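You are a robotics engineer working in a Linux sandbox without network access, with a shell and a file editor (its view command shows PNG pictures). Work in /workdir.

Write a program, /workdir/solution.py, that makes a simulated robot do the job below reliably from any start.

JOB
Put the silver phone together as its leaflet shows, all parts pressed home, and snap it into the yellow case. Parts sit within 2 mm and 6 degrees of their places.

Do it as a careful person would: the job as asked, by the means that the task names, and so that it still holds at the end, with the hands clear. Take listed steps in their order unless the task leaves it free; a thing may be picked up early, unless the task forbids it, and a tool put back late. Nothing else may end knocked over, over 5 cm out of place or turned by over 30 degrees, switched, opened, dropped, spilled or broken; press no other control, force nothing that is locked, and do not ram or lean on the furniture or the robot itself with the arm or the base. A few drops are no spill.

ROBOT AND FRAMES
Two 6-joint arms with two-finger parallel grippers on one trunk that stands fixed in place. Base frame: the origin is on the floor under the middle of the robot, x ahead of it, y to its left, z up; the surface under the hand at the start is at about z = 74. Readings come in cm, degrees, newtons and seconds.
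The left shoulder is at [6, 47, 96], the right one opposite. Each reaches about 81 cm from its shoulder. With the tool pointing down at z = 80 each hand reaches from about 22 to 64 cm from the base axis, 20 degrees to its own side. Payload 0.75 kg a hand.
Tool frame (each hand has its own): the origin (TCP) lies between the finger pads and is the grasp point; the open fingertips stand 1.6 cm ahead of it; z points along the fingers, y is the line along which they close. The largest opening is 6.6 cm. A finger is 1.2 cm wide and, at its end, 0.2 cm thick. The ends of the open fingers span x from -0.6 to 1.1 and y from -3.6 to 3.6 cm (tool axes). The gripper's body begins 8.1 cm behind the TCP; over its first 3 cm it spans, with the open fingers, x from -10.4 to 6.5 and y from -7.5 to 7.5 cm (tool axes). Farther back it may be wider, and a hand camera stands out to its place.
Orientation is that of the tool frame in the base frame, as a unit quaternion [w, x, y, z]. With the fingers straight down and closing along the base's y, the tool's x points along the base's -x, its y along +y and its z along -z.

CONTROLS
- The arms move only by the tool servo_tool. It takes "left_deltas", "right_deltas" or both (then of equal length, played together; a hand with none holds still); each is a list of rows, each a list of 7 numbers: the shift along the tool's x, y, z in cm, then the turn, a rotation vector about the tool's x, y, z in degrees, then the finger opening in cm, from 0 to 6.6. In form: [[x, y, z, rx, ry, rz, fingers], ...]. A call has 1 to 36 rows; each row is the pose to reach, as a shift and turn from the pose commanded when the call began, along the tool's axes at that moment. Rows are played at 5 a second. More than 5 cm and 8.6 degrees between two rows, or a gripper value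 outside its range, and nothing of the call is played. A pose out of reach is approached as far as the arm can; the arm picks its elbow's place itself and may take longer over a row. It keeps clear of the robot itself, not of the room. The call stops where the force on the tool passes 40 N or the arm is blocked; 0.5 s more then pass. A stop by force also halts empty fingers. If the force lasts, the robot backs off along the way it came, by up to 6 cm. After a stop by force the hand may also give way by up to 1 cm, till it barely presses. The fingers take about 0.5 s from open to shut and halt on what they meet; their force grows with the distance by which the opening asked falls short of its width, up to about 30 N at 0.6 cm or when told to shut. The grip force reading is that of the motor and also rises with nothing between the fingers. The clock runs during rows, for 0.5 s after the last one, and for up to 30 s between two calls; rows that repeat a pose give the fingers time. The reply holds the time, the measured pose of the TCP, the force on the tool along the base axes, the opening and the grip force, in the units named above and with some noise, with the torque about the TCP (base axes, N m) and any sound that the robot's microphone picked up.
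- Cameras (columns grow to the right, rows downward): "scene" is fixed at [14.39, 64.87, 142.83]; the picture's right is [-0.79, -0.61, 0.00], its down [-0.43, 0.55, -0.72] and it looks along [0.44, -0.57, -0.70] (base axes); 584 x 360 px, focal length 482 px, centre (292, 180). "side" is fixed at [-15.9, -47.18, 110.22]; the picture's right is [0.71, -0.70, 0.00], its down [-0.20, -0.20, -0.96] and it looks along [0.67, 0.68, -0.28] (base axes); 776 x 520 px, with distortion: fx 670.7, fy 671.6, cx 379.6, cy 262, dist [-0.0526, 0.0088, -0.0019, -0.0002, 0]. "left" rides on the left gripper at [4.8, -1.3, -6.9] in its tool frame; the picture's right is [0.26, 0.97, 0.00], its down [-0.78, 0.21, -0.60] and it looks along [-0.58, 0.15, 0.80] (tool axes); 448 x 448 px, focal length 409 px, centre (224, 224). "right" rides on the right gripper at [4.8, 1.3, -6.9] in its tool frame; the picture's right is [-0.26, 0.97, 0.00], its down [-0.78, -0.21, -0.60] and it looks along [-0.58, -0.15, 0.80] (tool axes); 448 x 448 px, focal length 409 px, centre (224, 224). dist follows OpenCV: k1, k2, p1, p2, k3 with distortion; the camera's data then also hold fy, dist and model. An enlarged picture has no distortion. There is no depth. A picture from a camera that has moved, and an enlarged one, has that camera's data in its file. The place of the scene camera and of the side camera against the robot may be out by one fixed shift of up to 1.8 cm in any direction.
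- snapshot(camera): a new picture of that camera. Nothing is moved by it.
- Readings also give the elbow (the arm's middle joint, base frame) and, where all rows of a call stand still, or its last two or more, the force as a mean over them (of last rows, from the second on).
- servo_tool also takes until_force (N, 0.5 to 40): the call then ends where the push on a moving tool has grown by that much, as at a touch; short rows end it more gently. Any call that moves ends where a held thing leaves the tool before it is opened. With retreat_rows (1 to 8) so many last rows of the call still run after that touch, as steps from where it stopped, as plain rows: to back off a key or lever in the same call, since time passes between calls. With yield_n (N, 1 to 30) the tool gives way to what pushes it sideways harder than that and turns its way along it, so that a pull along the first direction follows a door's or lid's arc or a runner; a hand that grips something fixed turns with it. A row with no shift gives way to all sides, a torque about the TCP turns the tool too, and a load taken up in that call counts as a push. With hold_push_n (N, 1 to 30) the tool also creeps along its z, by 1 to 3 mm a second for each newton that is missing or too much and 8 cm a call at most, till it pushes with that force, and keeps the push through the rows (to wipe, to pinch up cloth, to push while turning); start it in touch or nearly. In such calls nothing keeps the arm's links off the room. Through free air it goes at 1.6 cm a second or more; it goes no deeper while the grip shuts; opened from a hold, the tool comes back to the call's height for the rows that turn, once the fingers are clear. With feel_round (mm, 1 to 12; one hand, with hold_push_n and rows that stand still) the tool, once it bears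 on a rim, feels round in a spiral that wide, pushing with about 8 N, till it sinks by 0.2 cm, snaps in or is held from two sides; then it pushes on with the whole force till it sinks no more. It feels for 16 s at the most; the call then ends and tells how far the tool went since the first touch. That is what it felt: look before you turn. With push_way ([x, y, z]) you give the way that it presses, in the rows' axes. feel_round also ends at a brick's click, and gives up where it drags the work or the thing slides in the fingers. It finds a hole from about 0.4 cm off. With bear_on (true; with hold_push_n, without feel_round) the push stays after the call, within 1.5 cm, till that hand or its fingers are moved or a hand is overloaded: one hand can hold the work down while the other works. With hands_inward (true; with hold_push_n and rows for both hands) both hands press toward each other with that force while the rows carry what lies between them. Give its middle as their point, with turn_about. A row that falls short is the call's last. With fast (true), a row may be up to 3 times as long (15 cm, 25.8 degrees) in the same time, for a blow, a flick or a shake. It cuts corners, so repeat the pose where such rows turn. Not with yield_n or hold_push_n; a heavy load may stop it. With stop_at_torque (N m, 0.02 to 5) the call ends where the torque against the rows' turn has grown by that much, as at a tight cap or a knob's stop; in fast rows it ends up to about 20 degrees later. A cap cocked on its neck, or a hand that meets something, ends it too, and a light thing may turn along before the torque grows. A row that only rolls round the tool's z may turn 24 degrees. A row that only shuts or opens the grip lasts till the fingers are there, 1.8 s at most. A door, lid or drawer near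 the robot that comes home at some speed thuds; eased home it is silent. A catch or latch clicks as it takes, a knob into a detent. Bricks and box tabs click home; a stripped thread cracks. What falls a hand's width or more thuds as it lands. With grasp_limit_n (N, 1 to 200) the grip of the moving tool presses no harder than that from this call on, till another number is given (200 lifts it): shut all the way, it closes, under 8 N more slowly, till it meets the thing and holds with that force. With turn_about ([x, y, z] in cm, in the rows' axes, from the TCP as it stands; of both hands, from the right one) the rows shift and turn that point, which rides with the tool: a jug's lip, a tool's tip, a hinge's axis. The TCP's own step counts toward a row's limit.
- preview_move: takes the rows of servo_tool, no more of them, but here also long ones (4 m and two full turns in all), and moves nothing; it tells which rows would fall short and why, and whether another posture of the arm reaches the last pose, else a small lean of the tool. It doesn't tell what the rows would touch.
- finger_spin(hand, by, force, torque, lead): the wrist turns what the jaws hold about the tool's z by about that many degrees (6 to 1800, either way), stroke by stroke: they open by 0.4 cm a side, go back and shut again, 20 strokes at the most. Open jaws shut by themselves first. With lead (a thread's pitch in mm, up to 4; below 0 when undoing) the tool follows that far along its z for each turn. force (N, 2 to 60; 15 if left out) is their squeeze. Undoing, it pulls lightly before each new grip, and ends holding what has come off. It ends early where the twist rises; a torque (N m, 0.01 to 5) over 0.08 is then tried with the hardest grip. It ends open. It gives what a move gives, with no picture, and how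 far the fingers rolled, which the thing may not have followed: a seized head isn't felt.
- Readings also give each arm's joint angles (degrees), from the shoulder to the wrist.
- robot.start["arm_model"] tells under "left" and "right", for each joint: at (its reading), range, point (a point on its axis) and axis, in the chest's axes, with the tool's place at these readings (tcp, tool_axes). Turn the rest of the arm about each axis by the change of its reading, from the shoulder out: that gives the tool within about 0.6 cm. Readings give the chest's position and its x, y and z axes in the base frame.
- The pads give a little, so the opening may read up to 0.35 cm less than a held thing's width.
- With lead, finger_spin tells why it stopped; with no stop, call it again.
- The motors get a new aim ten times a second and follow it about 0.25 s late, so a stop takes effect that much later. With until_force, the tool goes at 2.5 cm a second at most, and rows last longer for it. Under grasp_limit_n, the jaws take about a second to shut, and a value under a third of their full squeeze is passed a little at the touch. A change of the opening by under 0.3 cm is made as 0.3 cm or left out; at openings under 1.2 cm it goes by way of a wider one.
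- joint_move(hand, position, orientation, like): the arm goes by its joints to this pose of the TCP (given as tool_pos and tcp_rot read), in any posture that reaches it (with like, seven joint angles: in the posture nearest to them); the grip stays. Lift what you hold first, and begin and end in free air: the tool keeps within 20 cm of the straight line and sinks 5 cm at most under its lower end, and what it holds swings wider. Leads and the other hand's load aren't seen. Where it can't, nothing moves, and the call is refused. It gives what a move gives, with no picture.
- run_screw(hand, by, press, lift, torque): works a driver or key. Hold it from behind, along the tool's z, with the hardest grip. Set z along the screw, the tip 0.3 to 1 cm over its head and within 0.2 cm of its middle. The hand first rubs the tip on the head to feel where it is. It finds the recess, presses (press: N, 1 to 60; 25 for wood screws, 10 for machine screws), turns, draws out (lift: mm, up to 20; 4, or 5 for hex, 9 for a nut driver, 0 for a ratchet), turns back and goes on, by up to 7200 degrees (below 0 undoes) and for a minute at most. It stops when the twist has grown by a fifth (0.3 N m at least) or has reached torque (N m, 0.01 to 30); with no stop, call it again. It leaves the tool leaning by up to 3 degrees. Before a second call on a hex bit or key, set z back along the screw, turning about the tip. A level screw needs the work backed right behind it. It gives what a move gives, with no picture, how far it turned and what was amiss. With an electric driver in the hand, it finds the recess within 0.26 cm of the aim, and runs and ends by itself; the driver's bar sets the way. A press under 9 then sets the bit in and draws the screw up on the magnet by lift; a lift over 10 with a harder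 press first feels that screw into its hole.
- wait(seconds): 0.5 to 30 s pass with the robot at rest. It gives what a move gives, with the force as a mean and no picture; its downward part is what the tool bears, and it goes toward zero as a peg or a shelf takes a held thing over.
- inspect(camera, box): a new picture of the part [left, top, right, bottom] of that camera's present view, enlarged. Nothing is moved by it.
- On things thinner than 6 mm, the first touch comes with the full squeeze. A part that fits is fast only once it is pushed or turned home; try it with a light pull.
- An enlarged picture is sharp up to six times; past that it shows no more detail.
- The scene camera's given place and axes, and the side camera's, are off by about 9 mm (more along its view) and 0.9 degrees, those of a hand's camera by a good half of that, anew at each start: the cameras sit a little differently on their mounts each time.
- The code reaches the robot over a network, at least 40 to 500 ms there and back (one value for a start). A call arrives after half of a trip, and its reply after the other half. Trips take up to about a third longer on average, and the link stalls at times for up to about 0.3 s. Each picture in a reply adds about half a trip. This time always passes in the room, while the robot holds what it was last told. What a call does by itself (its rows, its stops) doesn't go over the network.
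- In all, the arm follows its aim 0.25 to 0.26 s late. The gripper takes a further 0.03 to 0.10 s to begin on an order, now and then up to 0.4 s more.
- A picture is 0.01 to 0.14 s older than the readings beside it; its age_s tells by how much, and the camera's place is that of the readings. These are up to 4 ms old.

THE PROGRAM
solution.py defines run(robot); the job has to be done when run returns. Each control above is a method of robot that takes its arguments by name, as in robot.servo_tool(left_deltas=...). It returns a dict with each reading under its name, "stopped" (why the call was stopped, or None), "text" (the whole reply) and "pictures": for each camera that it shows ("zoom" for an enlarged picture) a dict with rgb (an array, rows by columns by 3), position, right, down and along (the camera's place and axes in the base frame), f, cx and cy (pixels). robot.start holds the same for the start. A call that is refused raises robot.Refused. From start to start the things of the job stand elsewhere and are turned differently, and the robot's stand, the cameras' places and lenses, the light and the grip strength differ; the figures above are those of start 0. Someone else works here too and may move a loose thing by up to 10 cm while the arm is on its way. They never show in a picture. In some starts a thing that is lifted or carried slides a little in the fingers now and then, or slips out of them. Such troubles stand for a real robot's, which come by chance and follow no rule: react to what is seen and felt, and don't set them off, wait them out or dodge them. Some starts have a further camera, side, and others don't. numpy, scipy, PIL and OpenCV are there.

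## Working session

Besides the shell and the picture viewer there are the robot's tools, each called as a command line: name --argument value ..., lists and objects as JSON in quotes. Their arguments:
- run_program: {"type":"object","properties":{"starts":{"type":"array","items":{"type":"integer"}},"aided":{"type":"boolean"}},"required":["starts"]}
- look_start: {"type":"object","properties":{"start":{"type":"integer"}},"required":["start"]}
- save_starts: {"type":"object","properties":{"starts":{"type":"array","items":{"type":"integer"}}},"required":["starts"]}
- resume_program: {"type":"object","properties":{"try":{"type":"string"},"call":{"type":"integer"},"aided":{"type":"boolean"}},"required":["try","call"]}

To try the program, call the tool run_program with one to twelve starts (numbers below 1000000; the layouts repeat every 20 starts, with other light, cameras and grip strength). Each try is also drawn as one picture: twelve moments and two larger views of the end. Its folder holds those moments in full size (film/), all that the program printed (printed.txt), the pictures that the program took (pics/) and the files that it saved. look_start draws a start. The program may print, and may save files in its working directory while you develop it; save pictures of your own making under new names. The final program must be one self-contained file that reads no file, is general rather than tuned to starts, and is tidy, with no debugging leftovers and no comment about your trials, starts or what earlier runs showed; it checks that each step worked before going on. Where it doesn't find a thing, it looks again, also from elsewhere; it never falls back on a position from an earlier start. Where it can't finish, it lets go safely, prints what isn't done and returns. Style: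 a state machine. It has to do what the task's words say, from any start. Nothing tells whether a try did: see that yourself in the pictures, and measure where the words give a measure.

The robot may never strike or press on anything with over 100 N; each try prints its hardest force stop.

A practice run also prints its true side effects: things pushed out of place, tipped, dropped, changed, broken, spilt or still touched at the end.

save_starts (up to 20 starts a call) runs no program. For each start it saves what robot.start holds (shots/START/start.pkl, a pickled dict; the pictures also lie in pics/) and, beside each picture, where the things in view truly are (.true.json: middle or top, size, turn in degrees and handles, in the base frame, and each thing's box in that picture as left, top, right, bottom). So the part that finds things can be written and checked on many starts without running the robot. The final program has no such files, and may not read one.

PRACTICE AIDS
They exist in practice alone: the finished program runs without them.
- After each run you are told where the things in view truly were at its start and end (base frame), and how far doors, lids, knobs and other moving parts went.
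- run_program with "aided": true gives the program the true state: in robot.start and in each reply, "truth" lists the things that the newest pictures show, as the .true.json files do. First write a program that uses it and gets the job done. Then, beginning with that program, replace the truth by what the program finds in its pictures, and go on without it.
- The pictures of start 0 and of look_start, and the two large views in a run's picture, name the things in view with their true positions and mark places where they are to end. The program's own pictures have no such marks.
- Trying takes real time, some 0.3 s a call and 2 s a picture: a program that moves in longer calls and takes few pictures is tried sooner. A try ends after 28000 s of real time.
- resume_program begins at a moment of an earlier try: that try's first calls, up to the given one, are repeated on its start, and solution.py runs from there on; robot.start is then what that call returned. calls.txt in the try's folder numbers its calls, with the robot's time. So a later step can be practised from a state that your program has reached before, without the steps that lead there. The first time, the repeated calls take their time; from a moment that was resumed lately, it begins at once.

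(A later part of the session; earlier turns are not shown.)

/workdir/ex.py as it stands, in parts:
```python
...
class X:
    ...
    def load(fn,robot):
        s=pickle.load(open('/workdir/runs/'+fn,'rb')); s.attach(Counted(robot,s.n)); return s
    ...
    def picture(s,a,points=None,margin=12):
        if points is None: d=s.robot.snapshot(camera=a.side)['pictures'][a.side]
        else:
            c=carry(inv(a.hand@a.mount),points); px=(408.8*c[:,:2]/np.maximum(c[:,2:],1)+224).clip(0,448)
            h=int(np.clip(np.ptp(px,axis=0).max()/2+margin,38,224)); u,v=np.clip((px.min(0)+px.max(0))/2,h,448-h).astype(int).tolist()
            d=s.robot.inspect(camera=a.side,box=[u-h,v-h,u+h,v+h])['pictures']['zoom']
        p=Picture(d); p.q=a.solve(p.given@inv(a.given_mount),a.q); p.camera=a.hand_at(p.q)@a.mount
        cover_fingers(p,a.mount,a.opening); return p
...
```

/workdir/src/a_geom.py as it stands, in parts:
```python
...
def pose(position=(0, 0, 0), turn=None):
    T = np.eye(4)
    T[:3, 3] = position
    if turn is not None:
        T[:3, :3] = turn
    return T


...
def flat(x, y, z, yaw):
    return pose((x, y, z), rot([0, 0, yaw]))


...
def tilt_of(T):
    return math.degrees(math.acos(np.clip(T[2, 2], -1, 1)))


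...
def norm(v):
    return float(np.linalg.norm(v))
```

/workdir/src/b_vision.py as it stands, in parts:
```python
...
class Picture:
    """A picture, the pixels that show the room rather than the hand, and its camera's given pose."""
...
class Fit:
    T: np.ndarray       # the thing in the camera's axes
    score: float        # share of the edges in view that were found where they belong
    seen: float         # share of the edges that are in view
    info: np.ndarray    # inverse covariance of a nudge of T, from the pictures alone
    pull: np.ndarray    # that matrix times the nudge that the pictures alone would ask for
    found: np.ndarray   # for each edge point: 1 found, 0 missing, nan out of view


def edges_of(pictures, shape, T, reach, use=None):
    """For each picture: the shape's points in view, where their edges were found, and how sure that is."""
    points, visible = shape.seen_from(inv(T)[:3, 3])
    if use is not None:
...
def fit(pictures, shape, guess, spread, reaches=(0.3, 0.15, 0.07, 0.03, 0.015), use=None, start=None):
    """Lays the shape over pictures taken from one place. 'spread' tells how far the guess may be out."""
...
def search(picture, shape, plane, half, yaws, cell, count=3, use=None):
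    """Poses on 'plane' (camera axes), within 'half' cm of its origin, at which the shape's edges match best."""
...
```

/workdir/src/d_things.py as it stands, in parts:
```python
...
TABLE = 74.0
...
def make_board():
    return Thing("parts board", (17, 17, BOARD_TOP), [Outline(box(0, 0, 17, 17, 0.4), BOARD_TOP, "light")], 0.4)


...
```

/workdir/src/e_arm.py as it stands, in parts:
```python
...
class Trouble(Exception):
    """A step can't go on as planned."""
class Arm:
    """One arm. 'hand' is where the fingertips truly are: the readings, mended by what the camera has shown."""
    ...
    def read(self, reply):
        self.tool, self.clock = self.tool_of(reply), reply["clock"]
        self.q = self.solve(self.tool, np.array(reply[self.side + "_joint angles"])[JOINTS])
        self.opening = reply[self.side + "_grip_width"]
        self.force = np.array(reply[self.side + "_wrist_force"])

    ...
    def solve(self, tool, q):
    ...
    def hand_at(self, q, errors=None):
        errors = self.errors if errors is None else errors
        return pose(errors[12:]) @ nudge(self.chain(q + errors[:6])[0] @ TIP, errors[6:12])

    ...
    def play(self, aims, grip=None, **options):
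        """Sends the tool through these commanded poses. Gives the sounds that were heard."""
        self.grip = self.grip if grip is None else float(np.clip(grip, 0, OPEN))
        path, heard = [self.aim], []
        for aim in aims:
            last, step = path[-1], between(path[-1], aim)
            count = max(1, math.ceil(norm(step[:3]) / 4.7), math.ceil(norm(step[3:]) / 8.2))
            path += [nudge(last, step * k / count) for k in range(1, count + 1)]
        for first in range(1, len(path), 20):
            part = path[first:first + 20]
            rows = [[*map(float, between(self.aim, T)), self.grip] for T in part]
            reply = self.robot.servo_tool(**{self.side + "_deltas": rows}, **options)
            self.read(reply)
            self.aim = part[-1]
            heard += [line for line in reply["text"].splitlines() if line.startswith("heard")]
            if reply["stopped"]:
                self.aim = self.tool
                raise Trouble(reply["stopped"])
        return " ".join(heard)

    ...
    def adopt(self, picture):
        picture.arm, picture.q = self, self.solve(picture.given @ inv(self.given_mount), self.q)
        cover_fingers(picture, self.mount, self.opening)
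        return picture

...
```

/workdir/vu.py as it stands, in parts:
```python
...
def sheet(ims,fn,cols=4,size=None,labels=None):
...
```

run_program --starts '[0,1,2,4,7,8,10,11,13,16]'

```text
start 0: the program ran to its end; ended at 31 s after 28 calls; force stops 0; side effects: none; picture: runs/022_start0/film.png
truly, at the start (base frame, cm): yellow phone case middle [48.8, 7.9, 74.4], turned -98.0 degrees; earpiece speaker middle [36.5, 33.9, 75.5], turned 19.0 degrees; square loudspeaker middle [46.5, -13.7, 75.5], turned -113.0 degrees; vibration motor middle [45.4, -19.1, 75.5], turned -21.0 degrees; silver phone frame middle [34.5, 6.3, 74.3], turned -106.0 degrees; green logic board middle [47.4, 26.4, 75.4], turned -71.0 degrees; steel shield lid middle [47.0, 32.1, 75.4], turned -57.0 degrees; camera module middle [45.0, 36.7, 75.5], turned -80.0 degrees; blue charging board middle [48.3, -6.1, 75.2], turned 94.0 degrees; slim red battery middle [46.9, -4.6, 74.6], turned -10.0 degrees; black touch screen middle [54.8, -15.3, 75.4], turned -104.0 degrees; square parts board middle [51.4, -14.6, 74.6], turned -101.0 degrees; square parts board middle [42.2, 30.0, 74.6], turned -71.0 degrees; smartphone leaflet middle [67.1, 22.0, 87.3], turned -97.0 degrees; blue silicone pad middle [42.0, -48.8, 75.4], turned -88.0 degrees
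truly, at the end (base frame, cm): yellow phone case middle [48.8, 7.9, 74.4], turned -98.0 degrees; earpiece speaker middle [36.5, 33.9, 75.5], turned 19.0 degrees; square loudspeaker middle [46.5, -13.7, 75.5], turned -113.0 degrees; vibration motor middle [45.4, -19.1, 75.5], turned -21.0 degrees; silver phone frame middle [34.5, 6.3, 74.3], turned -106.0 degrees; green logic board middle [47.4, 26.4, 75.4], turned -71.0 degrees; steel shield lid middle [47.0, 32.1, 75.4], turned -57.0 degrees; camera module middle [45.0, 36.7, 75.5], turned -80.0 degrees; blue charging board middle [48.3, -6.1, 75.2], turned 94.0 degrees; slim red battery middle [46.9, -4.6, 74.6], turned -10.0 degrees; black touch screen middle [54.8, -15.3, 75.4], turned -104.0 degrees; square parts board middle [51.4, -14.6, 74.6], turned -101.0 degrees; square parts board middle [42.2, 30.0, 74.6], turned -71.0 degrees; green lead middle [35.9, 60.5, 74.2]; green plug middle [47.2, 57.1, 74.5], turned -90.0 degrees; open red phone middle [50.2, -48.8, 75.6], turned -93.0 degrees
None | clock: 31.3
left_tool_pos: [26.13, 34.19, 101.32]
left_tcp_rot: [-0.009, 0.004, 1.0, 0.003]
left_wri

start 1: the program ran to its end; ended at 34 s after 28 calls; force stops 0; side effects: none; picture: runs/022_start1/film.png
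truly, at the start (base frame, cm): yellow phone case middle [51.6, -1.9, 74.4], turned 92.0 degrees; earpiece speaker middle [44.4, 30.2, 75.5], turned 2.0 degrees; square loudspeaker middle [30.2, -15.1, 75.5], turned -97.0 degrees; vibration motor middle [30.7, -20.5, 75.5], turned -5.0 degrees; silver phone frame middle [35.0, 9.3, 74.3], turned -96.0 degrees; green logic board middle [52.7, 20.0, 75.4], turned -88.0 degrees; steel shield lid middle [53.9, 25.5, 75.4], turned -74.0 degrees; camera module middle [53.4, 30.5, 75.5], turned -97.0 degrees; blue charging board middle [29.7, -9.6, 75.5], turned -77.0 degrees; slim red battery middle [33.7, 18.9, 74.6], turned -131.0 degrees; black touch screen middle [38.7, -14.3, 75.4], turned -88.0 degrees; square parts board middle [35.2, -14.6, 74.6], turned -85.0 degrees; square parts board middle [48.8, 24.8, 74.6], turned -88.0 degrees
truly, at the end (base frame, cm): yellow phone case middle [51.6, -1.9, 74.4], turned 92.0 degrees; earpiece speaker middle [44.4, 30.2, 75.5], turned 2.0 degrees; square loudspeaker middle [30.2, -15.1, 75.5], turned -97.0 degrees; vibration motor middle [30.7, -20.5, 75.5], turned -5.0 degrees; silver phone frame middle [35.0, 9.3, 74.3], turned -96.0 degrees; green logic board middle [52.7, 20.0, 75.4], turned -88.0 degrees; steel shield lid middle [53.9, 25.5, 75.4], turned -74.0 degrees; camera module middle [53.4, 30.5, 75.5], turned -97.0 degrees; blue charging board middle [29.7, -9.6, 75.5], turned -77.0 degrees; slim red battery middle [33.7, 18.9, 74.6], turned -131.0 degrees; black touch screen middle [38.7, -14.3, 75.4], turned -88.0 degrees; square parts board middle [35.2, -14.6, 74.6], turned -85.0 degrees; green lead middle [35.9, 55.5, 74.2]; square parts board middle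 [48.8, 24.8, 74.6], turned -88.0 degrees; green plug middle [47.2, 52.1, 74.5], turned -90.0 degrees; smartphone leaflet middle [73.2, 6.3, 87.3], turned -83.0 degrees
None | clock: 33.8
left_tool_pos: [26.07, 34.06, 101.51]
left_tcp_rot: [-0.005, 0.0, 1.0, -0.004]
left_wris

start 2: the program ran to its end; ended at 32 s after 28 calls; force stops 0; side effects: none; picture: runs/022_start2/film.png
truly, at the start (base frame, cm): yellow phone case middle [37.8, -0.3, 74.4], turned -79.0 degrees; earpiece speaker middle [22.9, 24.0, 75.5], turned 23.0 degrees; square loudspeaker middle [26.9, -23.8, 75.5], turned -79.0 degrees; vibration motor middle [29.1, -28.9, 75.5], turned 13.0 degrees; silver phone frame middle [27.9, -0.6, 74.3], turned -94.0 degrees; green logic board middle [34.4, 17.5, 75.4], turned -67.0 degrees; steel shield lid middle [33.5, 23.1, 75.4], turned -53.0 degrees; camera module middle [31.2, 27.5, 75.5], turned -76.0 degrees; blue charging board middle [24.8, -18.8, 75.5], turned -59.0 degrees; slim red battery middle [40.8, 2.6, 75.0], turned -69.0 degrees; black touch screen middle [34.7, -20.5, 75.4], turned -70.0 degrees; square parts board middle [31.5, -21.8, 74.6], turned -67.0 degrees; square parts board middle [28.9, 20.6, 74.6], turned -67.0 degrees; smartphone leaflet middle [62.3, -4.1, 87.3], turned -104.0 degrees
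truly, at the end (base frame, cm): yellow phone case middle [37.8, -0.3, 74.4], turned -79.0 degrees; earpiece speaker middle [22.9, 24.0, 75.5], turned 23.0 degrees; square loudspeaker middle [26.9, -23.8, 75.5], turned -79.0 degrees; vibration motor middle [29.1, -28.9, 75.5], turned 13.0 degrees; silver phone frame middle [27.9, -0.6, 74.3], turned -94.0 degrees; green logic board middle [34.4, 17.5, 75.4], turned -67.0 degrees; steel shield lid middle [33.5, 23.1, 75.4], turned -53.0 degrees; camera module middle [31.2, 27.5, 75.5], turned -76.0 degrees; blue charging board middle [24.8, -18.8, 75.5], turned -59.0 degrees; slim red battery middle [40.8, 2.6, 75.0], turned -69.0 degrees; black touch screen middle [34.7, -20.5, 75.4], turned -70.0 degrees; smartphone leaflet middle [62.3, -4.1, 87.3], turned -104.0 degrees; square parts board middle [28.9, 20.6, 74.6], turned -67.0 degrees; green lead middle [25.9, 50.5, 74.2]; green plug middle [37.2, 47.1, 74.5], turned -90.0 degrees; square parts board middle [31.5, -21.8, 74.6], turned -67.0 degrees
None | clock: 31.6
left_tool_pos: [26.22, 33.89, 101.35]
left_tcp_rot: [0.0, 0.005, 1.0, 0.0]
left_wrist_fo

start 4: the program ran to its end; ended at 36 s after 28 calls; force stops 0; side effects: none; picture: runs/022_start4/film.png
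truly, at the start (base frame, cm): yellow phone case middle [50.7, -6.8, 74.7], turned 151.0 degrees; earpiece speaker middle [40.1, 15.0, 75.5], turned 0.0 degrees; square loudspeaker middle [41.0, -33.9, 75.5], turned -112.0 degrees; vibration motor middle [40.0, -39.3, 75.5], turned -20.0 degrees; silver phone frame middle [36.3, -16.1, 74.3], turned -84.0 degrees; green logic board middle [48.1, 4.5, 75.4], turned -90.0 degrees; steel shield lid middle [49.5, 10.0, 75.4], turned -76.0 degrees; camera module middle [49.1, 15.0, 75.5], turned -99.0 degrees; blue charging board middle [41.9, -28.5, 75.5], turned -92.0 degrees; slim red battery middle [52.5, -1.6, 74.5], turned 72.0 degrees; black touch screen middle [49.3, -35.4, 75.4], turned -103.0 degrees; square parts board middle [44.3, 9.5, 74.6], turned -90.0 degrees; square parts board middle [45.9, -34.8, 74.6], turned -100.0 degrees; green plug middle [47.1, 37.1, 74.5], turned -90.0 degrees; green lead middle [35.9, 40.5, 74.2]
truly, at the end (base frame, cm): yellow phone case middle [50.7, -6.8, 74.7], turned 151.0 degrees; earpiece speaker middle [40.1, 15.0, 75.5], turned 0.0 degrees; square loudspeaker middle [41.0, -33.9, 75.5], turned -112.0 degrees; vibration motor middle [40.0, -39.3, 75.5], turned -20.0 degrees; silver phone frame middle [36.3, -16.1, 74.3], turned -84.0 degrees; green logic board middle [48.1, 4.5, 75.4], turned -90.0 degrees; steel shield lid middle [49.5, 10.0, 75.4], turned -76.0 degrees; camera module middle [49.1, 15.0, 75.5], turned -99.0 degrees; blue charging board middle [41.9, -28.5, 75.5], turned -92.0 degrees; slim red battery middle [52.5, -1.6, 74.5], turned 72.0 degrees; black touch screen middle [49.3, -35.4, 75.4], turned -103.0 degrees; green lead middle [35.9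, 40.5, 74.2]; smartphone leaflet middle [71.1, -21.3, 87.3], turned -95.0 degrees; square parts board middle [45.9, -34.8, 74.6], turned -100.0 degrees; green plug middle [47.1, 37.1, 74.5], turned -90.0 degrees; green plug middle [47.1, 43.9, 74.5], turned -90.0 degrees
None | clock: 36.3
left_tool_pos: [26.23, 34.03, 101.27]
left_tcp_rot: [-0.005, 0.005, 1.0, 0.004]
left_wri

start 7: the program ran to its end; ended at 31 s after 28 calls; force stops 0; side effects: none; picture: runs/022_start7/film.png
truly, at the start (base frame, cm): yellow phone case middle [51.9, -0.3, 74.4], turned -65.0 degrees; earpiece speaker middle [41.1, 28.0, 75.5], turned 8.0 degrees; square loudspeaker middle [39.9, -23.2, 75.5], turned -109.0 degrees; vibration motor middle [39.3, -28.7, 75.5], turned -17.0 degrees; silver phone frame middle [36.1, -2.5, 74.3], turned -86.0 degrees; green logic board middle [50.5, 18.7, 75.4], turned -82.0 degrees; steel shield lid middle [51.1, 24.4, 75.4], turned -68.0 degrees; camera module middle [50.0, 29.2, 75.5], turned -91.0 degrees; blue charging board middle [40.6, -17.8, 75.5], turned -89.0 degrees; slim red battery middle [51.8, 6.3, 75.1], turned -178.0 degrees; black touch screen middle [48.4, -24.3, 75.4], turned -100.0 degrees; square parts board middle [44.9, -23.9, 74.6], turned -97.0 degrees; square parts board middle [46.0, 23.1, 74.6], turned -82.0 degrees; smartphone leaflet middle [69.8, 8.4, 87.3], turned -91.0 degrees
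truly, at the end (base frame, cm): yellow phone case middle [51.9, -0.3, 74.4], turned -65.0 degrees; earpiece speaker middle [41.1, 28.0, 75.5], turned 8.0 degrees; square loudspeaker middle [39.9, -23.2, 75.5], turned -109.0 degrees; vibration motor middle [39.3, -28.7, 75.5], turned -17.0 degrees; silver phone frame middle [36.1, -2.5, 74.3], turned -86.0 degrees; green logic board middle [50.5, 18.7, 75.4], turned -82.0 degrees; steel shield lid middle [51.1, 24.4, 75.4], turned -68.0 degrees; camera module middle [50.0, 29.2, 75.5], turned -91.0 degrees; blue charging board middle [40.6, -17.8, 75.5], turned -89.0 degrees; slim red battery middle [51.8, 6.3, 75.1], turned -178.0 degrees; black touch screen middle [48.4, -24.3, 75.4], turned -100.0 degrees; square parts board middle [44.9, -23.9, 74.6], turned -97.0 degrees; green lead middle [35.9, 50.5, 74.2]; square parts board middle [46.0, 23.1, 74.6], turned -82.0 degrees; green plug middle [47.2, 47.1, 74.5], turned -90.0 degrees; smartphone leaflet middle [69.8, 8.4, 87.3], turned -91.0 degrees
None | clock: 30.8
left_tool_pos: [26.11, 34.16, 101.47]
left_tcp_rot: [0.0, 0.002, 1.0, 0.001]
left_wrist_

start 8: the program ran to its end; ended at 33 s after 28 calls; force stops 0; side effects: none; picture: runs/022_start8/film.png
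truly, at the start (base frame, cm): yellow phone case middle [54.5, -4.5, 74.4], turned -92.0 degrees; earpiece speaker middle [43.3, 24.4, 75.5], turned -16.0 degrees; square loudspeaker middle [44.0, -30.0, 75.5], turned -94.0 degrees; vibration motor middle [44.7, -35.4, 75.5], turned -2.0 degrees; silver phone frame middle [44.3, -3.4, 74.3], turned -77.0 degrees; green logic board middle [48.0, 12.1, 75.4], turned -106.0 degrees; steel shield lid middle [50.9, 17.0, 75.4], turned -92.0 degrees; camera module middle [51.9, 21.9, 75.5], turned -115.0 degrees; blue charging board middle [43.2, -24.5, 75.5], turned -74.0 degrees; slim red battery middle [47.6, -19.9, 74.6], turned 66.0 degrees; black touch screen middle [52.4, -28.8, 75.4], turned -85.0 degrees; square parts board middle [48.9, -29.3, 74.6], turned -82.0 degrees; square parts board middle [45.8, 18.0, 74.6], turned -106.0 degrees; smartphone leaflet middle [76.0, -2.9, 87.3], turned -71.0 degrees
truly, at the end (base frame, cm): yellow phone case middle [54.5, -4.5, 74.4], turned -92.0 degrees; earpiece speaker middle [43.3, 24.4, 75.5], turned -16.0 degrees; square loudspeaker middle [44.0, -30.0, 75.5], turned -94.0 degrees; vibration motor middle [44.7, -35.4, 75.5], turned -2.0 degrees; silver phone frame middle [44.3, -3.4, 74.3], turned -77.0 degrees; green logic board middle [48.0, 12.1, 75.4], turned -106.0 degrees; steel shield lid middle [50.9, 17.0, 75.4], turned -92.0 degrees; camera module middle [51.9, 21.9, 75.5], turned -115.0 degrees; blue charging board middle [43.2, -24.5, 75.5], turned -74.0 degrees; slim red battery middle [47.6, -19.9, 74.6], turned 66.0 degrees; black touch screen middle [52.4, -28.8, 75.4], turned -85.0 degrees; square parts board middle [48.9, -29.3, 74.6],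 turned -82.0 degrees; green lead middle [40.9, 45.5, 74.2]; smartphone leaflet middle [76.0, -2.9, 87.3], turned -71.0 degrees; square parts board middle [45.8, 18.0, 74.6], turned -106.0 degrees
None | clock: 33.1
left_tool_pos: [26.02, 34.19, 101.75]
left_tcp_rot: [0.002, 0.003, 1.0, -0.001]
left_wri

start 10: the program ran to its end; ended at 31 s after 28 calls; force stops 0; side effects: none; picture: runs/022_start10/film.png
truly, at the start (base frame, cm): yellow phone case middle [46.7, -8.4, 74.4], turned -98.0 degrees; earpiece speaker middle [30.8, 19.6, 75.5], turned 17.0 degrees; square loudspeaker middle [35.0, -31.5, 75.5], turned -78.0 degrees; vibration motor middle [37.3, -36.5, 75.5], turned 14.0 degrees; silver phone frame middle [29.1, -7.2, 74.3], turned -106.0 degrees; green logic board middle [41.4, 11.8, 75.4], turned -73.0 degrees; steel shield lid middle [41.2, 17.4, 75.4], turned -59.0 degrees; camera module middle [39.6, 22.2, 75.5], turned -79.0 degrees; blue charging board middle [32.8, -26.5, 75.5], turned -58.0 degrees; slim red battery middle [35.8, 20.2, 74.7], turned 13.0 degrees; black touch screen middle [42.8, -28.0, 75.4], turned -69.0 degrees; square parts board middle [39.6, -29.5, 74.6], turned -66.0 degrees; square parts board middle [36.4, 15.5, 74.6], turned -73.0 degrees; blue silicone pad middle [37.0, -63.8, 75.4], turned -88.0 degrees; open red phone middle [45.2, -63.8, 75.6], turned -93.0 degrees; long parts board middle [49.3, -63.8, 74.6], turned -90.0 degrees
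truly, at the end (base frame, cm): yellow phone case middle [46.7, -8.4, 74.4], turned -98.0 degrees; earpiece speaker middle [30.8, 19.6, 75.5], turned 17.0 degrees; square loudspeaker middle [35.0, -31.5, 75.5], turned -78.0 degrees; vibration motor middle [37.3, -36.5, 75.5], turned 14.0 degrees; silver phone frame middle [29.1, -7.2, 74.3], turned -106.0 degrees; green logic board middle [41.4, 11.8, 75.4], turned -73.0 degrees; steel shield lid middle [41.2, 17.4, 75.4], turned -59.0 degrees; camera module middle [39.6, 22.2, 75.5], turned -79.0 degrees; blue charging board middle [32.8, -26.5, 75.5], turned -58.0 degrees; slim red battery middle [35.8, 20.2, 74.7], turned 13.0 degrees; black touch screen middle [42.8, -28.0, 75.4], turned -69.0 degrees; green lead middle [30.9, 45.5, 74.2]; smartphone leaflet middle [68.7, -10.9, 87.3], turned -110.0 degrees; green plug middle [42.2, 42.1, 74.5], turned -90.0 degrees; green plug middle [42.2, 48.9, 74.5], turned -90.0 degrees; square parts board middle [39.6, -29.5, 74.6], turned -66.0 degrees
None | clock: 30.6
left_tool_pos: [25.9, 34.29, 101.46]
left_tcp_rot: [-0.001, 0.003, 1.0, 0.0]
left_wrist_

start 11: the program ran to its end; ended at 36 s after 28 calls; force stops 0; side effects: none; picture: runs/022_start11/film.png
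truly, at the start (base frame, cm): yellow phone case middle [43.1, 6.1, 74.4], turned -88.0 degrees; earpiece speaker middle [32.0, 32.5, 75.5], turned -17.0 degrees; square loudspeaker middle [32.2, -12.0, 75.5], turned -105.0 degrees; vibration motor middle [31.9, -17.5, 75.5], turned -13.0 degrees; silver phone frame middle [29.1, 6.1, 74.3], turned -72.0 degrees; green logic board middle [36.6, 20.1, 75.4], turned -107.0 degrees; steel shield lid middle [39.5, 24.9, 75.4], turned -93.0 degrees; camera module middle [40.6, 29.8, 75.5], turned -116.0 degrees; blue charging board middle [32.5, -6.5, 75.5], turned -85.0 degrees; slim red battery middle [30.1, 6.3, 74.7], turned 0.0 degrees; black touch screen middle [40.7, -12.4, 75.4], turned -96.0 degrees; square parts board middle [34.4, 26.0, 74.6], turned -107.0 degrees; square parts board middle [37.2, -12.2, 74.6], turned -93.0 degrees; smartphone leaflet middle [63.1, 2.2, 87.3], turned -100.0 degrees; green plug middle [42.2, 52.1, 74.5], turned -90.0 degrees
truly, at the end (base frame, cm): yellow phone case middle [43.1, 6.1, 74.4], turned -88.0 degrees; earpiece speaker middle [32.0, 32.5, 75.5], turned -17.0 degrees; square loudspeaker middle [32.2, -12.0, 75.5], turned -105.0 degrees; vibration motor middle [31.9, -17.5, 75.5], turned -13.0 degrees; silver phone frame middle [29.1, 6.1, 74.3], turned -72.0 degrees; green logic board middle [36.6, 20.1, 75.4], turned -107.0 degrees; steel shield lid middle [39.5, 24.9, 75.4], turned -93.0 degrees; camera module middle [40.6, 29.8, 75.5], turned -116.0 degrees; blue charging board middle [32.5, -6.5, 75.5], turned -85.0 degrees; slim red battery middle [30.1, 6.3, 74.7], turned 0.0 degrees; black touch screen middle [40.7, -12.4, 75.4], turned -96.0 degrees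; square parts board middle [34.4, 26.0, 74.6], turned -107.0 degrees; smartphone leaflet middle [63.1, 2.2, 87.3], turned -100.0 degrees; square parts board middle [37.2, -12.2, 74.6], turned -93.0 degrees
None | clock: 36.1
left_tool_pos: [26.18, 34.12, 101.37]
left_tcp_rot: [0.0, 0.0, 1.0, -0.001]
left_wrist_f

start 13: the program ran to its end; ended at 38 s after 28 calls; force stops 0; side effects: none; picture: runs/022_start13/film.png
truly, at the start (base frame, cm): yellow phone case middle [41.5, -9.7, 74.4], turned -78.0 degrees; earpiece speaker middle [30.2, 19.0, 75.5], turned -18.0 degrees; square loudspeaker middle [29.8, -29.8, 75.5], turned -113.0 degrees; vibration motor middle [28.8, -35.2, 75.5], turned -21.0 degrees; silver phone frame middle [23.7, -9.8, 74.3], turned -76.0 degrees; green logic board middle [34.6, 6.6, 75.4], turned -108.0 degrees; steel shield lid middle [37.6, 11.4, 75.4], turned -94.0 degrees; camera module middle [38.7, 16.3, 75.5], turned -117.0 degrees; blue charging board middle [30.8, -24.4, 75.5], turned -93.0 degrees; slim red battery middle [28.7, 6.5, 75.3], turned 129.0 degrees; black touch screen middle [38.1, -31.4, 75.4], turned -104.0 degrees; square parts board middle [32.5, 12.5, 74.6], turned -108.0 degrees; square parts board middle [34.7, -30.7, 74.6], turned -101.0 degrees; smartphone leaflet middle [63.2, -18.4, 87.3], turned -101.0 degrees; open red phone middle [40.2, -68.8, 75.6], turned -93.0 degrees; blue silicone pad middle [32.0, -68.8, 75.4], turned -88.0 degrees
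truly, at the end (base frame, cm): yellow phone case middle [41.5, -9.7, 74.4], turned -78.0 degrees; earpiece speaker middle [30.2, 19.0, 75.5], turned -18.0 degrees; square loudspeaker middle [29.8, -29.8, 75.5], turned -113.0 degrees; vibration motor middle [28.8, -35.2, 75.5], turned -21.0 degrees; silver phone frame middle [23.7, -9.8, 74.3], turned -76.0 degrees; green logic board middle [34.6, 6.6, 75.4], turned -108.0 degrees; steel shield lid middle [37.6, 11.4, 75.4], turned -94.0 degrees; camera module middle [38.7, 16.3, 75.5], turned -117.0 degrees; blue charging board middle [30.8, -24.4, 75.5], turned -93.0 degrees; slim red battery middle [28.7, 6.5, 75.3], turned 129.0 degrees; black touch screen middle [38.1, -31.4, 75.4], turned -104.0 degrees; smartphone leaflet middle [63.2, -18.4, 87.3], turned -101.0 degrees; green lead middle [25.9, 40.5, 74.2]; green plug middle [37.2, 37.1, 74.5], turned -90.0 degrees; green plug middle [37.2, 43.9, 74.5], turned -90.0 degrees; white plug middle [36.9, 52.1, 74.4], turned -90.0 degrees
None | clock: 37.5
left_tool_pos: [26.11, 34.24, 101.4]
left_tcp_rot: [-0.003, 0.002, 1.0, 0.003]
left_wris

start 16: the program ran to its end; ended at 33 s after 28 calls; force stops 0; side effects: none; picture: runs/022_start16/film.png
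truly, at the start (base frame, cm): yellow phone case middle [55.4, 8.6, 74.4], turned 117.0 degrees; earpiece speaker middle [46.4, 36.2, 75.5], turned -7.0 degrees; square loudspeaker middle [42.0, -11.9, 75.5], turned -124.0 degrees; vibration motor middle [39.9, -17.0, 75.5], turned -32.0 degrees; silver phone frame middle [39.2, 12.2, 74.3], turned -79.0 degrees; green logic board middle [53.2, 24.8, 75.4], turned -97.0 degrees; steel shield lid middle [55.2, 30.1, 75.4], turned -83.0 degrees; camera module middle [55.4, 35.2, 75.5], turned -106.0 degrees; blue charging board middle [44.0, -6.8, 75.5], turned -104.0 degrees; slim red battery middle [58.7, 7.5, 75.0], turned -2.0 degrees; black touch screen middle [49.8, -15.2, 75.4], turned -115.0 degrees; square parts board middle [50.0, 30.3, 74.6], turned -97.0 degrees; square parts board middle [46.6, -13.8, 74.6], turned -112.0 degrees
truly, at the end (base frame, cm): yellow phone case middle [55.4, 8.6, 74.4], turned 117.0 degrees; earpiece speaker middle [46.4, 36.2, 75.5], turned -7.0 degrees; square loudspeaker middle [42.0, -11.9, 75.5], turned -124.0 degrees; vibration motor middle [39.9, -17.0, 75.5], turned -32.0 degrees; silver phone frame middle [39.2, 12.2, 74.3], turned -79.0 degrees; green logic board middle [53.2, 24.8, 75.4], turned -97.0 degrees; steel shield lid middle [55.2, 30.1, 75.4], turned -83.0 degrees; camera module middle [55.4, 35.2, 75.5], turned -106.0 degrees; blue charging board middle [44.0, -6.8, 75.5], turned -104.0 degrees; slim red battery middle [58.7, 7.5, 75.0], turned -2.0 degrees; black touch screen middle [49.8, -15.2, 75.4], turned -115.0 degrees; square parts board middle [46.6, -13.8, 74.6], turned -112.0 degrees; square parts board middle [50.0, 30.3, 74.6], turned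 -97.0 degrees; smartphone leaflet middle [77.9, 4.0, 87.3], turned -77.0 degrees; green lead middle [40.9, 60.5, 74.2]; blue silicone pad middle [47.0, -48.8, 75.4], turned -88.0 degrees
None | clock: 32.9
left_tool_pos: [26.17, 34.19, 101.6]
left_tcp_rot: [-0.003, 0.002, 1.0, 0.004]
left_wris
```

```bash
cd /workdir
head -c 420 runs/022_start0/o.txt; echo; tail -n 8 runs/022_start0/o.txt; ls runs/022_start0/pics | head -30 | tr '\n' ' '; python - <<'E'
import cv2,glob
from vu import sheet
ims=[]
for s in (0,13):
    f=[x for x in sorted(glob.glob(f'runs/022_start{s}/pics/*.png')) if not x.split('/')[-1].startswith('000')]
    ims+=[cv2.imread(x)[:,:,::-1] for x in f[:8]]
sheet(ims,'v/s.png',4,400)
E
```

```text
[[0.08, -0.16, -0.27], [-0.1, -0.01, 0.37], [0.4, -0.17, -0.12], [-0.16, 0.17, 0.12], [-0.12, 0.03, -0.28], [-0.16, 0.1, 0.03], [0.42, 0.18, -0.22], [-0.02, -0.36, -0.05]]clock: 31.3
left_tool_pos: [26.13, 34.19, 101.32]
left_tcp_rot: [-0.009, 0.004, 1.0, 0.003]
left_wrist_force: [-1.2, 0.0, 1.1]
left_torque: [0.0, 0.09, -0.01]
left_grip_width: 6.61
left_gripper_force: 0.0
left_joint angles: [32.3, -21.3, 0.0, 120.6,
right_grip_width: 6.61
right_gripper_force: 0.1
right_joint angles: [34.5, 48.6, 0.0, 16.7, -0.3, 115.7, 4.2]
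right_elbow: [27.79, -31.99, 111.42]
right hand out of reach, approached as far as the arm can: row 2 (row 2: the arm is stretched; short by 0.4 cm and 0.0 degrees)
right joints allow a turn about the tool's z of: [170.0, -180.0]
chest position: [-0.01, -0.01, 96.0]
chest axes: [[1.0, 0.0, 0.0], [0.0, 1.0, 0.0], [0.0, 0.0, 1.0]]000_left.json 000_left.png 000_right.json 000_right.png 000_scene.json 000_scene.png 000_side.json 000_side.png 005_left.json 005_left.png 008_left.json 008_left.png 012_left.json 012_left.png 015_left.json 015_left.png 020_right.json 020_right.png 023_right.json 023_right.png 027_right.json 027_right.png 030_right.json 030_right.png 
```

View /workdir/v/s.png

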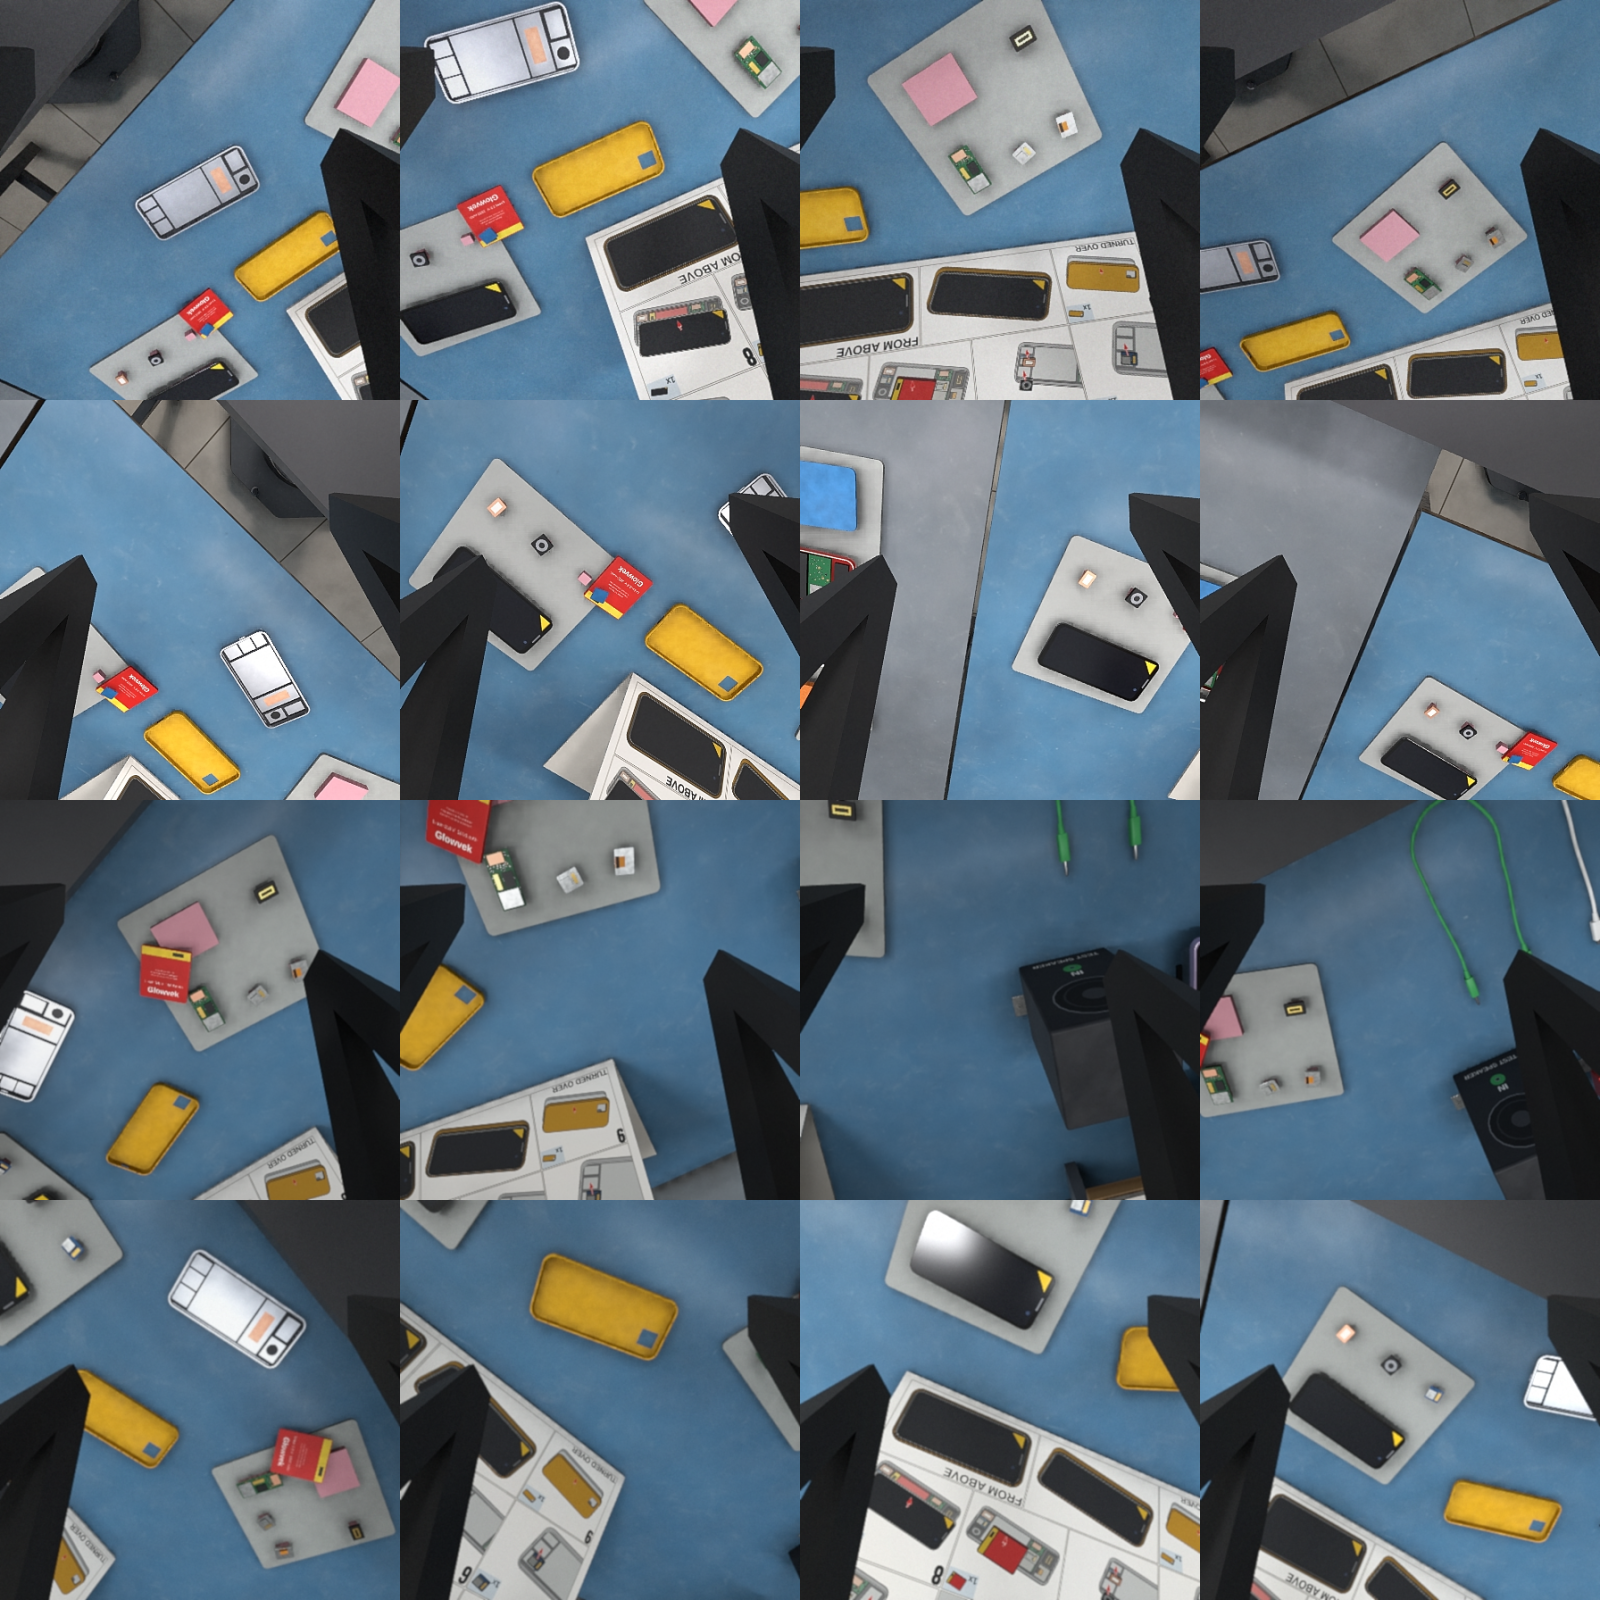

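```bash
cd /workdir && python - <<'E'
s=open('src/e_arm.py').read()
s=s.replace('''            if reply["stopped"]:
                self.aim = self.tool
                raise Trouble(reply["stopped"])
''','''            if reply["stopped"] or "as far as the arm can" in reply["text"]:
                self.aim = self.tool
                raise Trouble(reply["stopped"] or "the " + self.side + " arm fell short")
''')
s=s.replace('''        picture.arm, picture.q = self, self.solve(picture.given @ inv(self.given_mount), self.q)
''','''        picture.arm, picture.q = self, self.solve(picture.given @ inv(self.given_mount), self.q)
''')
open('src/e_arm.py','w').write(s)
E
cat > src/g_find.py <<'E'


# ---------------------------------------------------------------- finding things in a hand's pictures

ADRIFT = np.array([1.5, 1.5, 0.8, 8, 8, 6])     # how little is known of a thing that may lie on others
FLAT = np.array([1.5, 1.5, 0.03, 0.1, 0.1, 6])  # and of one that lies flat on something known


def camera_of(picture):
    return picture.arm.hand_at(picture.q) @ picture.arm.mount


def refine(picture, shape, guess, spread, reach):
    """Fits the shape from this guess, whose edges may be 'reach' cm out."""
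    finest = max(0.02, 1.5 * guess[2, 3] / picture.f)
    steps = max(3, math.ceil(math.log(max(reach, finest) / finest) / math.log(1.7)) + 1)
    return fit([picture], shape, guess, spread, np.geomspace(max(reach, finest), finest, steps))


def hunt(picture, thing, plane, half, swing, lifts, spread, count=3, coarse=1.0, shape=None):
    """Fits of the thing, the best first, within 'half' cm and 'swing' degrees of a pose on or near a plane (base frame)."""
    shape, plane = shape or thing.shape, inv(camera_of(picture)) @ plane
    cell = coarse * max(0.04 + 0.012 * thing.size.max() * min(1, half / 3), 1.6 * norm(plane[:3, 3]) / picture.f)
    step = math.degrees(3.5 * cell / norm(thing.size[:2]))
    swing = min(swing, thing.turns / 2)
    yaws = np.linspace(-swing, swing, 2 * math.ceil(swing / step) + 1)
    seeds = [seed for lift in lifts for seed in search(picture, shape, plane @ pose((0, 0, lift)), half, yaws, cell, count)]
    seeds.sort(key=lambda seed: -seed[0])
    fits = [refine(picture, shape, T, spread, 2.5 * cell) for _, T in seeds[:count + len(lifts) // 2] if T[2, 3] > 3]
    return sorted(fits, key=lambda found: -found.merit)


def right_way_round(picture, thing, found, spread):
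    """The best of the ways in which the thing's outline could lie there."""
    square = thing.size[0] < 1.4 * thing.size[1] and thing.size[1] < 1.4 * thing.size[0]
    turns = [turn for turn in range(0, thing.turns, 90 if square else 180) if turn]
    twins = [refine(picture, thing.shape, found.T @ flat(0, 0, 0, turn), spread, 0.12) for turn in turns]
    return max([found] + twins, key=lambda twin: twin.merit)
E
python - <<'E'
s=open('/workdir/src/b_vision.py').read()
s=s.replace('''    found: np.ndarray   # for each edge point: 1 found, 0 missing, nan out of view
''','''    found: np.ndarray   # for each edge point: 1 found, 0 missing, nan out of view

    @property
    def merit(self):
        return self.score * min(1.0, 0.4 + self.seen)
''')
open('/workdir/src/b_vision.py','w').write(s)
s=open('/workdir/src/d_things.py').read()
s=s.replace('BOARD_TOP, "light")], 0.4)','BOARD_TOP, "light")], 0.4, turns=90)')
open('/workdir/src/d_things.py','w').write(s)
E
cat >> dev.py <<'E'
import json,time
np.set_printoptions(precision=2,suppress=True,linewidth=200)
def loadpic(fn):
    d=json.load(open(fn[:-4]+'.json')); d['rgb']=cv2.imread(fn)[:,:,::-1]; return d
def truth_of(n):
    out={}
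    for f in glob.glob(f'/workdir/shots/{n%20}/pics/*.true.json'):
        d=json.load(open(f))
        for t in (d if isinstance(d,list) else d['things']):
            if 'yaw' in t: out[t['name'],round(t['centre'][1]/20) if 'square parts' in t['name'] else 0]=t
    return list(out.values())
def offline(n,run='022'):
    class R: start=pickle.load(open(f'/workdir/shots/{n}/start.pkl','rb'))
    A={s:Arm(R,s) for s in ('left','right')}
    P=[A[f.split('_')[-1][:-4]].adopt(Picture(loadpic(f))) for f in sorted(glob.glob(f'/workdir/runs/{run}_start{n}/pics/*.png')) if f.split('_')[-1][:-4] in A]
    return R,A,P
E
cat > t1.py <<'E'
from dev import *
for n in map(int,sys.argv[1:]):
    R,A,P=offline(n); B=make_board(); tr=[t for t in truth_of(n) if 'square parts' in t['name']]; t0=time.time(); print('==',n)
    for k,p in enumerate(P):
        C=camera_of(p); c=C[:3,3]+C[:3,2]*(TABLE-C[2,3])/C[2,2]
        out=''
        for F in hunt(p,B,pose(c),20,45,(-2,0,2),[2,2,2.5,5,5,5],3,1.8):
            T=C@F.T; d=min(norm(T[:2,3]-t['centre'][:2]) for t in tr)
            if F.merit>.45: out+=f' [{F.score:.2f} {F.seen:.2f} d{d:.0f} z{T[2,3]-74:.1f} t{tilt_of(T):.0f}]'
        print(k,out)
    print(time.time()-t0)
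E
python t1.py 0 13 4
```

```text
== 0
0  [0.99 0.56 d3 z-1.0 t5] [0.48 1.00 d26 z-2.9 t6] [0.46 1.00 d26 z0.8 t4]
1  [0.93 0.99 d0 z-0.1 t0] [0.93 0.99 d0 z-0.1 t0] [0.93 0.99 d0 z-0.1 t0] [0.52 1.00 d3 z0.7 t2]
2  [0.88 0.71 d1 z-0.8 t4] [0.77 0.66 d2 z0.8 t2] [0.74 0.75 d1 z-3.6 t1]
3  [0.62 1.00 d25 z-3.2 t5] [0.62 0.73 d25 z1.1 t5] [0.59 0.82 d25 z-0.3 t5] [0.49 0.76 d28 z2.1 t6]
4  [1.00 0.91 d2 z-0.2 t4] [1.00 0.91 d2 z-0.2 t4] [1.00 0.91 d2 z-0.2 t4]
5  [1.00 1.00 d2 z-1.0 t4] [1.00 1.00 d2 z-1.0 t4] [1.00 1.00 d2 z-1.0 t4] [0.53 0.98 d1 z-1.1 t4]
6  [0.46 0.68 d20 z-2.7 t1]
7  [0.90 0.84 d0 z-0.0 t1] [0.90 0.84 d0 z-0.0 t1] [0.90 0.84 d0 z-0.0 t1] [0.82 0.79 d26 z2.7 t4]
8  [1.00 0.77 d1 z-0.2 t1] [1.00 0.77 d1 z-0.2 t1] [1.00 0.77 d1 z-0.2 t1] [0.59 0.64 d6 z-2.2 t7]
9  [0.92 0.90 d1 z-0.0 t1] [0.92 0.90 d1 z-0.0 t1] [0.92 0.90 d1 z-0.0 t1] [0.53 0.91 d20 z1.6 t1]
1.826775312423706
== 13
0  [0.93 0.34 d2 z-0.7 t3] [0.68 0.49 d29 z3.1 t8] [0.58 1.00 d35 z0.2 t6] [0.55 1.00 d32 z2.8 t2]
1  [0.70 0.74 d32 z2.0 t8] [0.63 0.67 d24 z3.1 t2] [0.60 0.71 d27 z-3.2 t1] [0.55 0.78 d34 z0.1 t2]
2  [0.93 0.88 d1 z-0.3 t3] [0.93 0.88 d1 z-0.3 t3] [0.93 0.88 d1 z-0.3 t3]
3  [0.91 0.53 d2 z0.0 t3] [0.57 1.00 d38 z-1.3 t2] [0.56 1.00 d36 z2.2 t3]
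4  [1.00 0.28 d3 z-2.1 t2] [1.00 0.26 d2 z-0.1 t2] [1.00 0.24 d1 z2.1 t2]
5  [1.00 0.61 d1 z0.3 t2] [1.00 0.61 d1 z0.8 t3] [0.99 0.62 d1 z-0.2 t3]
6  [0.96 1.00 d2 z-0.4 t0] [0.96 1.00 d2 z-0.4 t0] [0.96 1.00 d2 z-0.4 t0]
7  [0.58 0.63 d33 z-2.9 t5] [0.56 0.61 d29 z2.9 t1] [0.53 0.61 d30 z-1.5 t1] [0.53 0.70 d30 z0.0 t7]
8  [1.00 0.59 d1 z-0.1 t0] [1.00 0.59 d1 z-0.1 t0] [1.00 0.59 d1 z-0.1 t0]
9  [1.00 0.88 d1 z-0.2 t1] [1.00 0.88 d1 z-0.2 t1] [1.00 0.88 d1 z-0.2 t1] [0.46 1.00 d8 z-0.4 t6]
1.7885382175445557
== 4
0  [0.97 0.99 d2 z0.5 t3] [0.97 0.99 d2 z0.5 t3] [0.61 0.67 d4 z0.1 t4] [0.59 1.00 d3 z-0.5 t7]
1  [1.00 0.96 d2 z0.2 t2] [1.00 0.96 d2 z0.2 t2] [1.00 0.96 d2 z0.2 t2] [0.62 1.00 d21 z3.1 t2]
2  [0.97 0.76 d2 z1.3 t4] [0.97 0.76 d2 z1.3 t4] [0.64 0.87 d8 z-3.9 t3] [0.60 0.87 d4 z-2.0 t4]
3  [0.97 1.00 d2 z0.2 t4] [0.97 1.00 d2 z0.2 t4] [0.97 1.00 d2 z0.2 t4]
4  [1.00 0.49 d2 z0.5 t2] [1.00 0.49 d1 z0.8 t1] [0.88 0.53 d3 z-2.0 t1]
5  [1.00 0.86 d2 z1.6 t4] [1.00 0.86 d2 z1.6 t4] [0.63 0.78 d4 z1.8 t4] [0.47 0.83 d3 z1.6 t4]
6  [0.99 0.86 d1 z0.7 t3] [0.99 0.86 d1 z0.7 t3] [0.99 0.86 d1 z0.7 t3]
7  [0.98 0.56 d1 z1.2 t2] [0.98 0.56 d1 z1.0 t3] [0.81 0.62 d3 z-2.3 t2]
8  [1.00 0.88 d1 z-0.3 t2] [1.00 0.88 d1 z-0.3 t2] [1.00 0.88 d1 z-0.3 t2] [0.45 1.00 d20 z3.1 t7]
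9  [1.00 0.76 d2 z-0.3 t3] [1.00 0.76 d2 z-0.3 t3] [0.97 0.73 d2 z0.0 t3] [0.57 0.84 d15 z-0.8 t1]
1.7380399703979492
```

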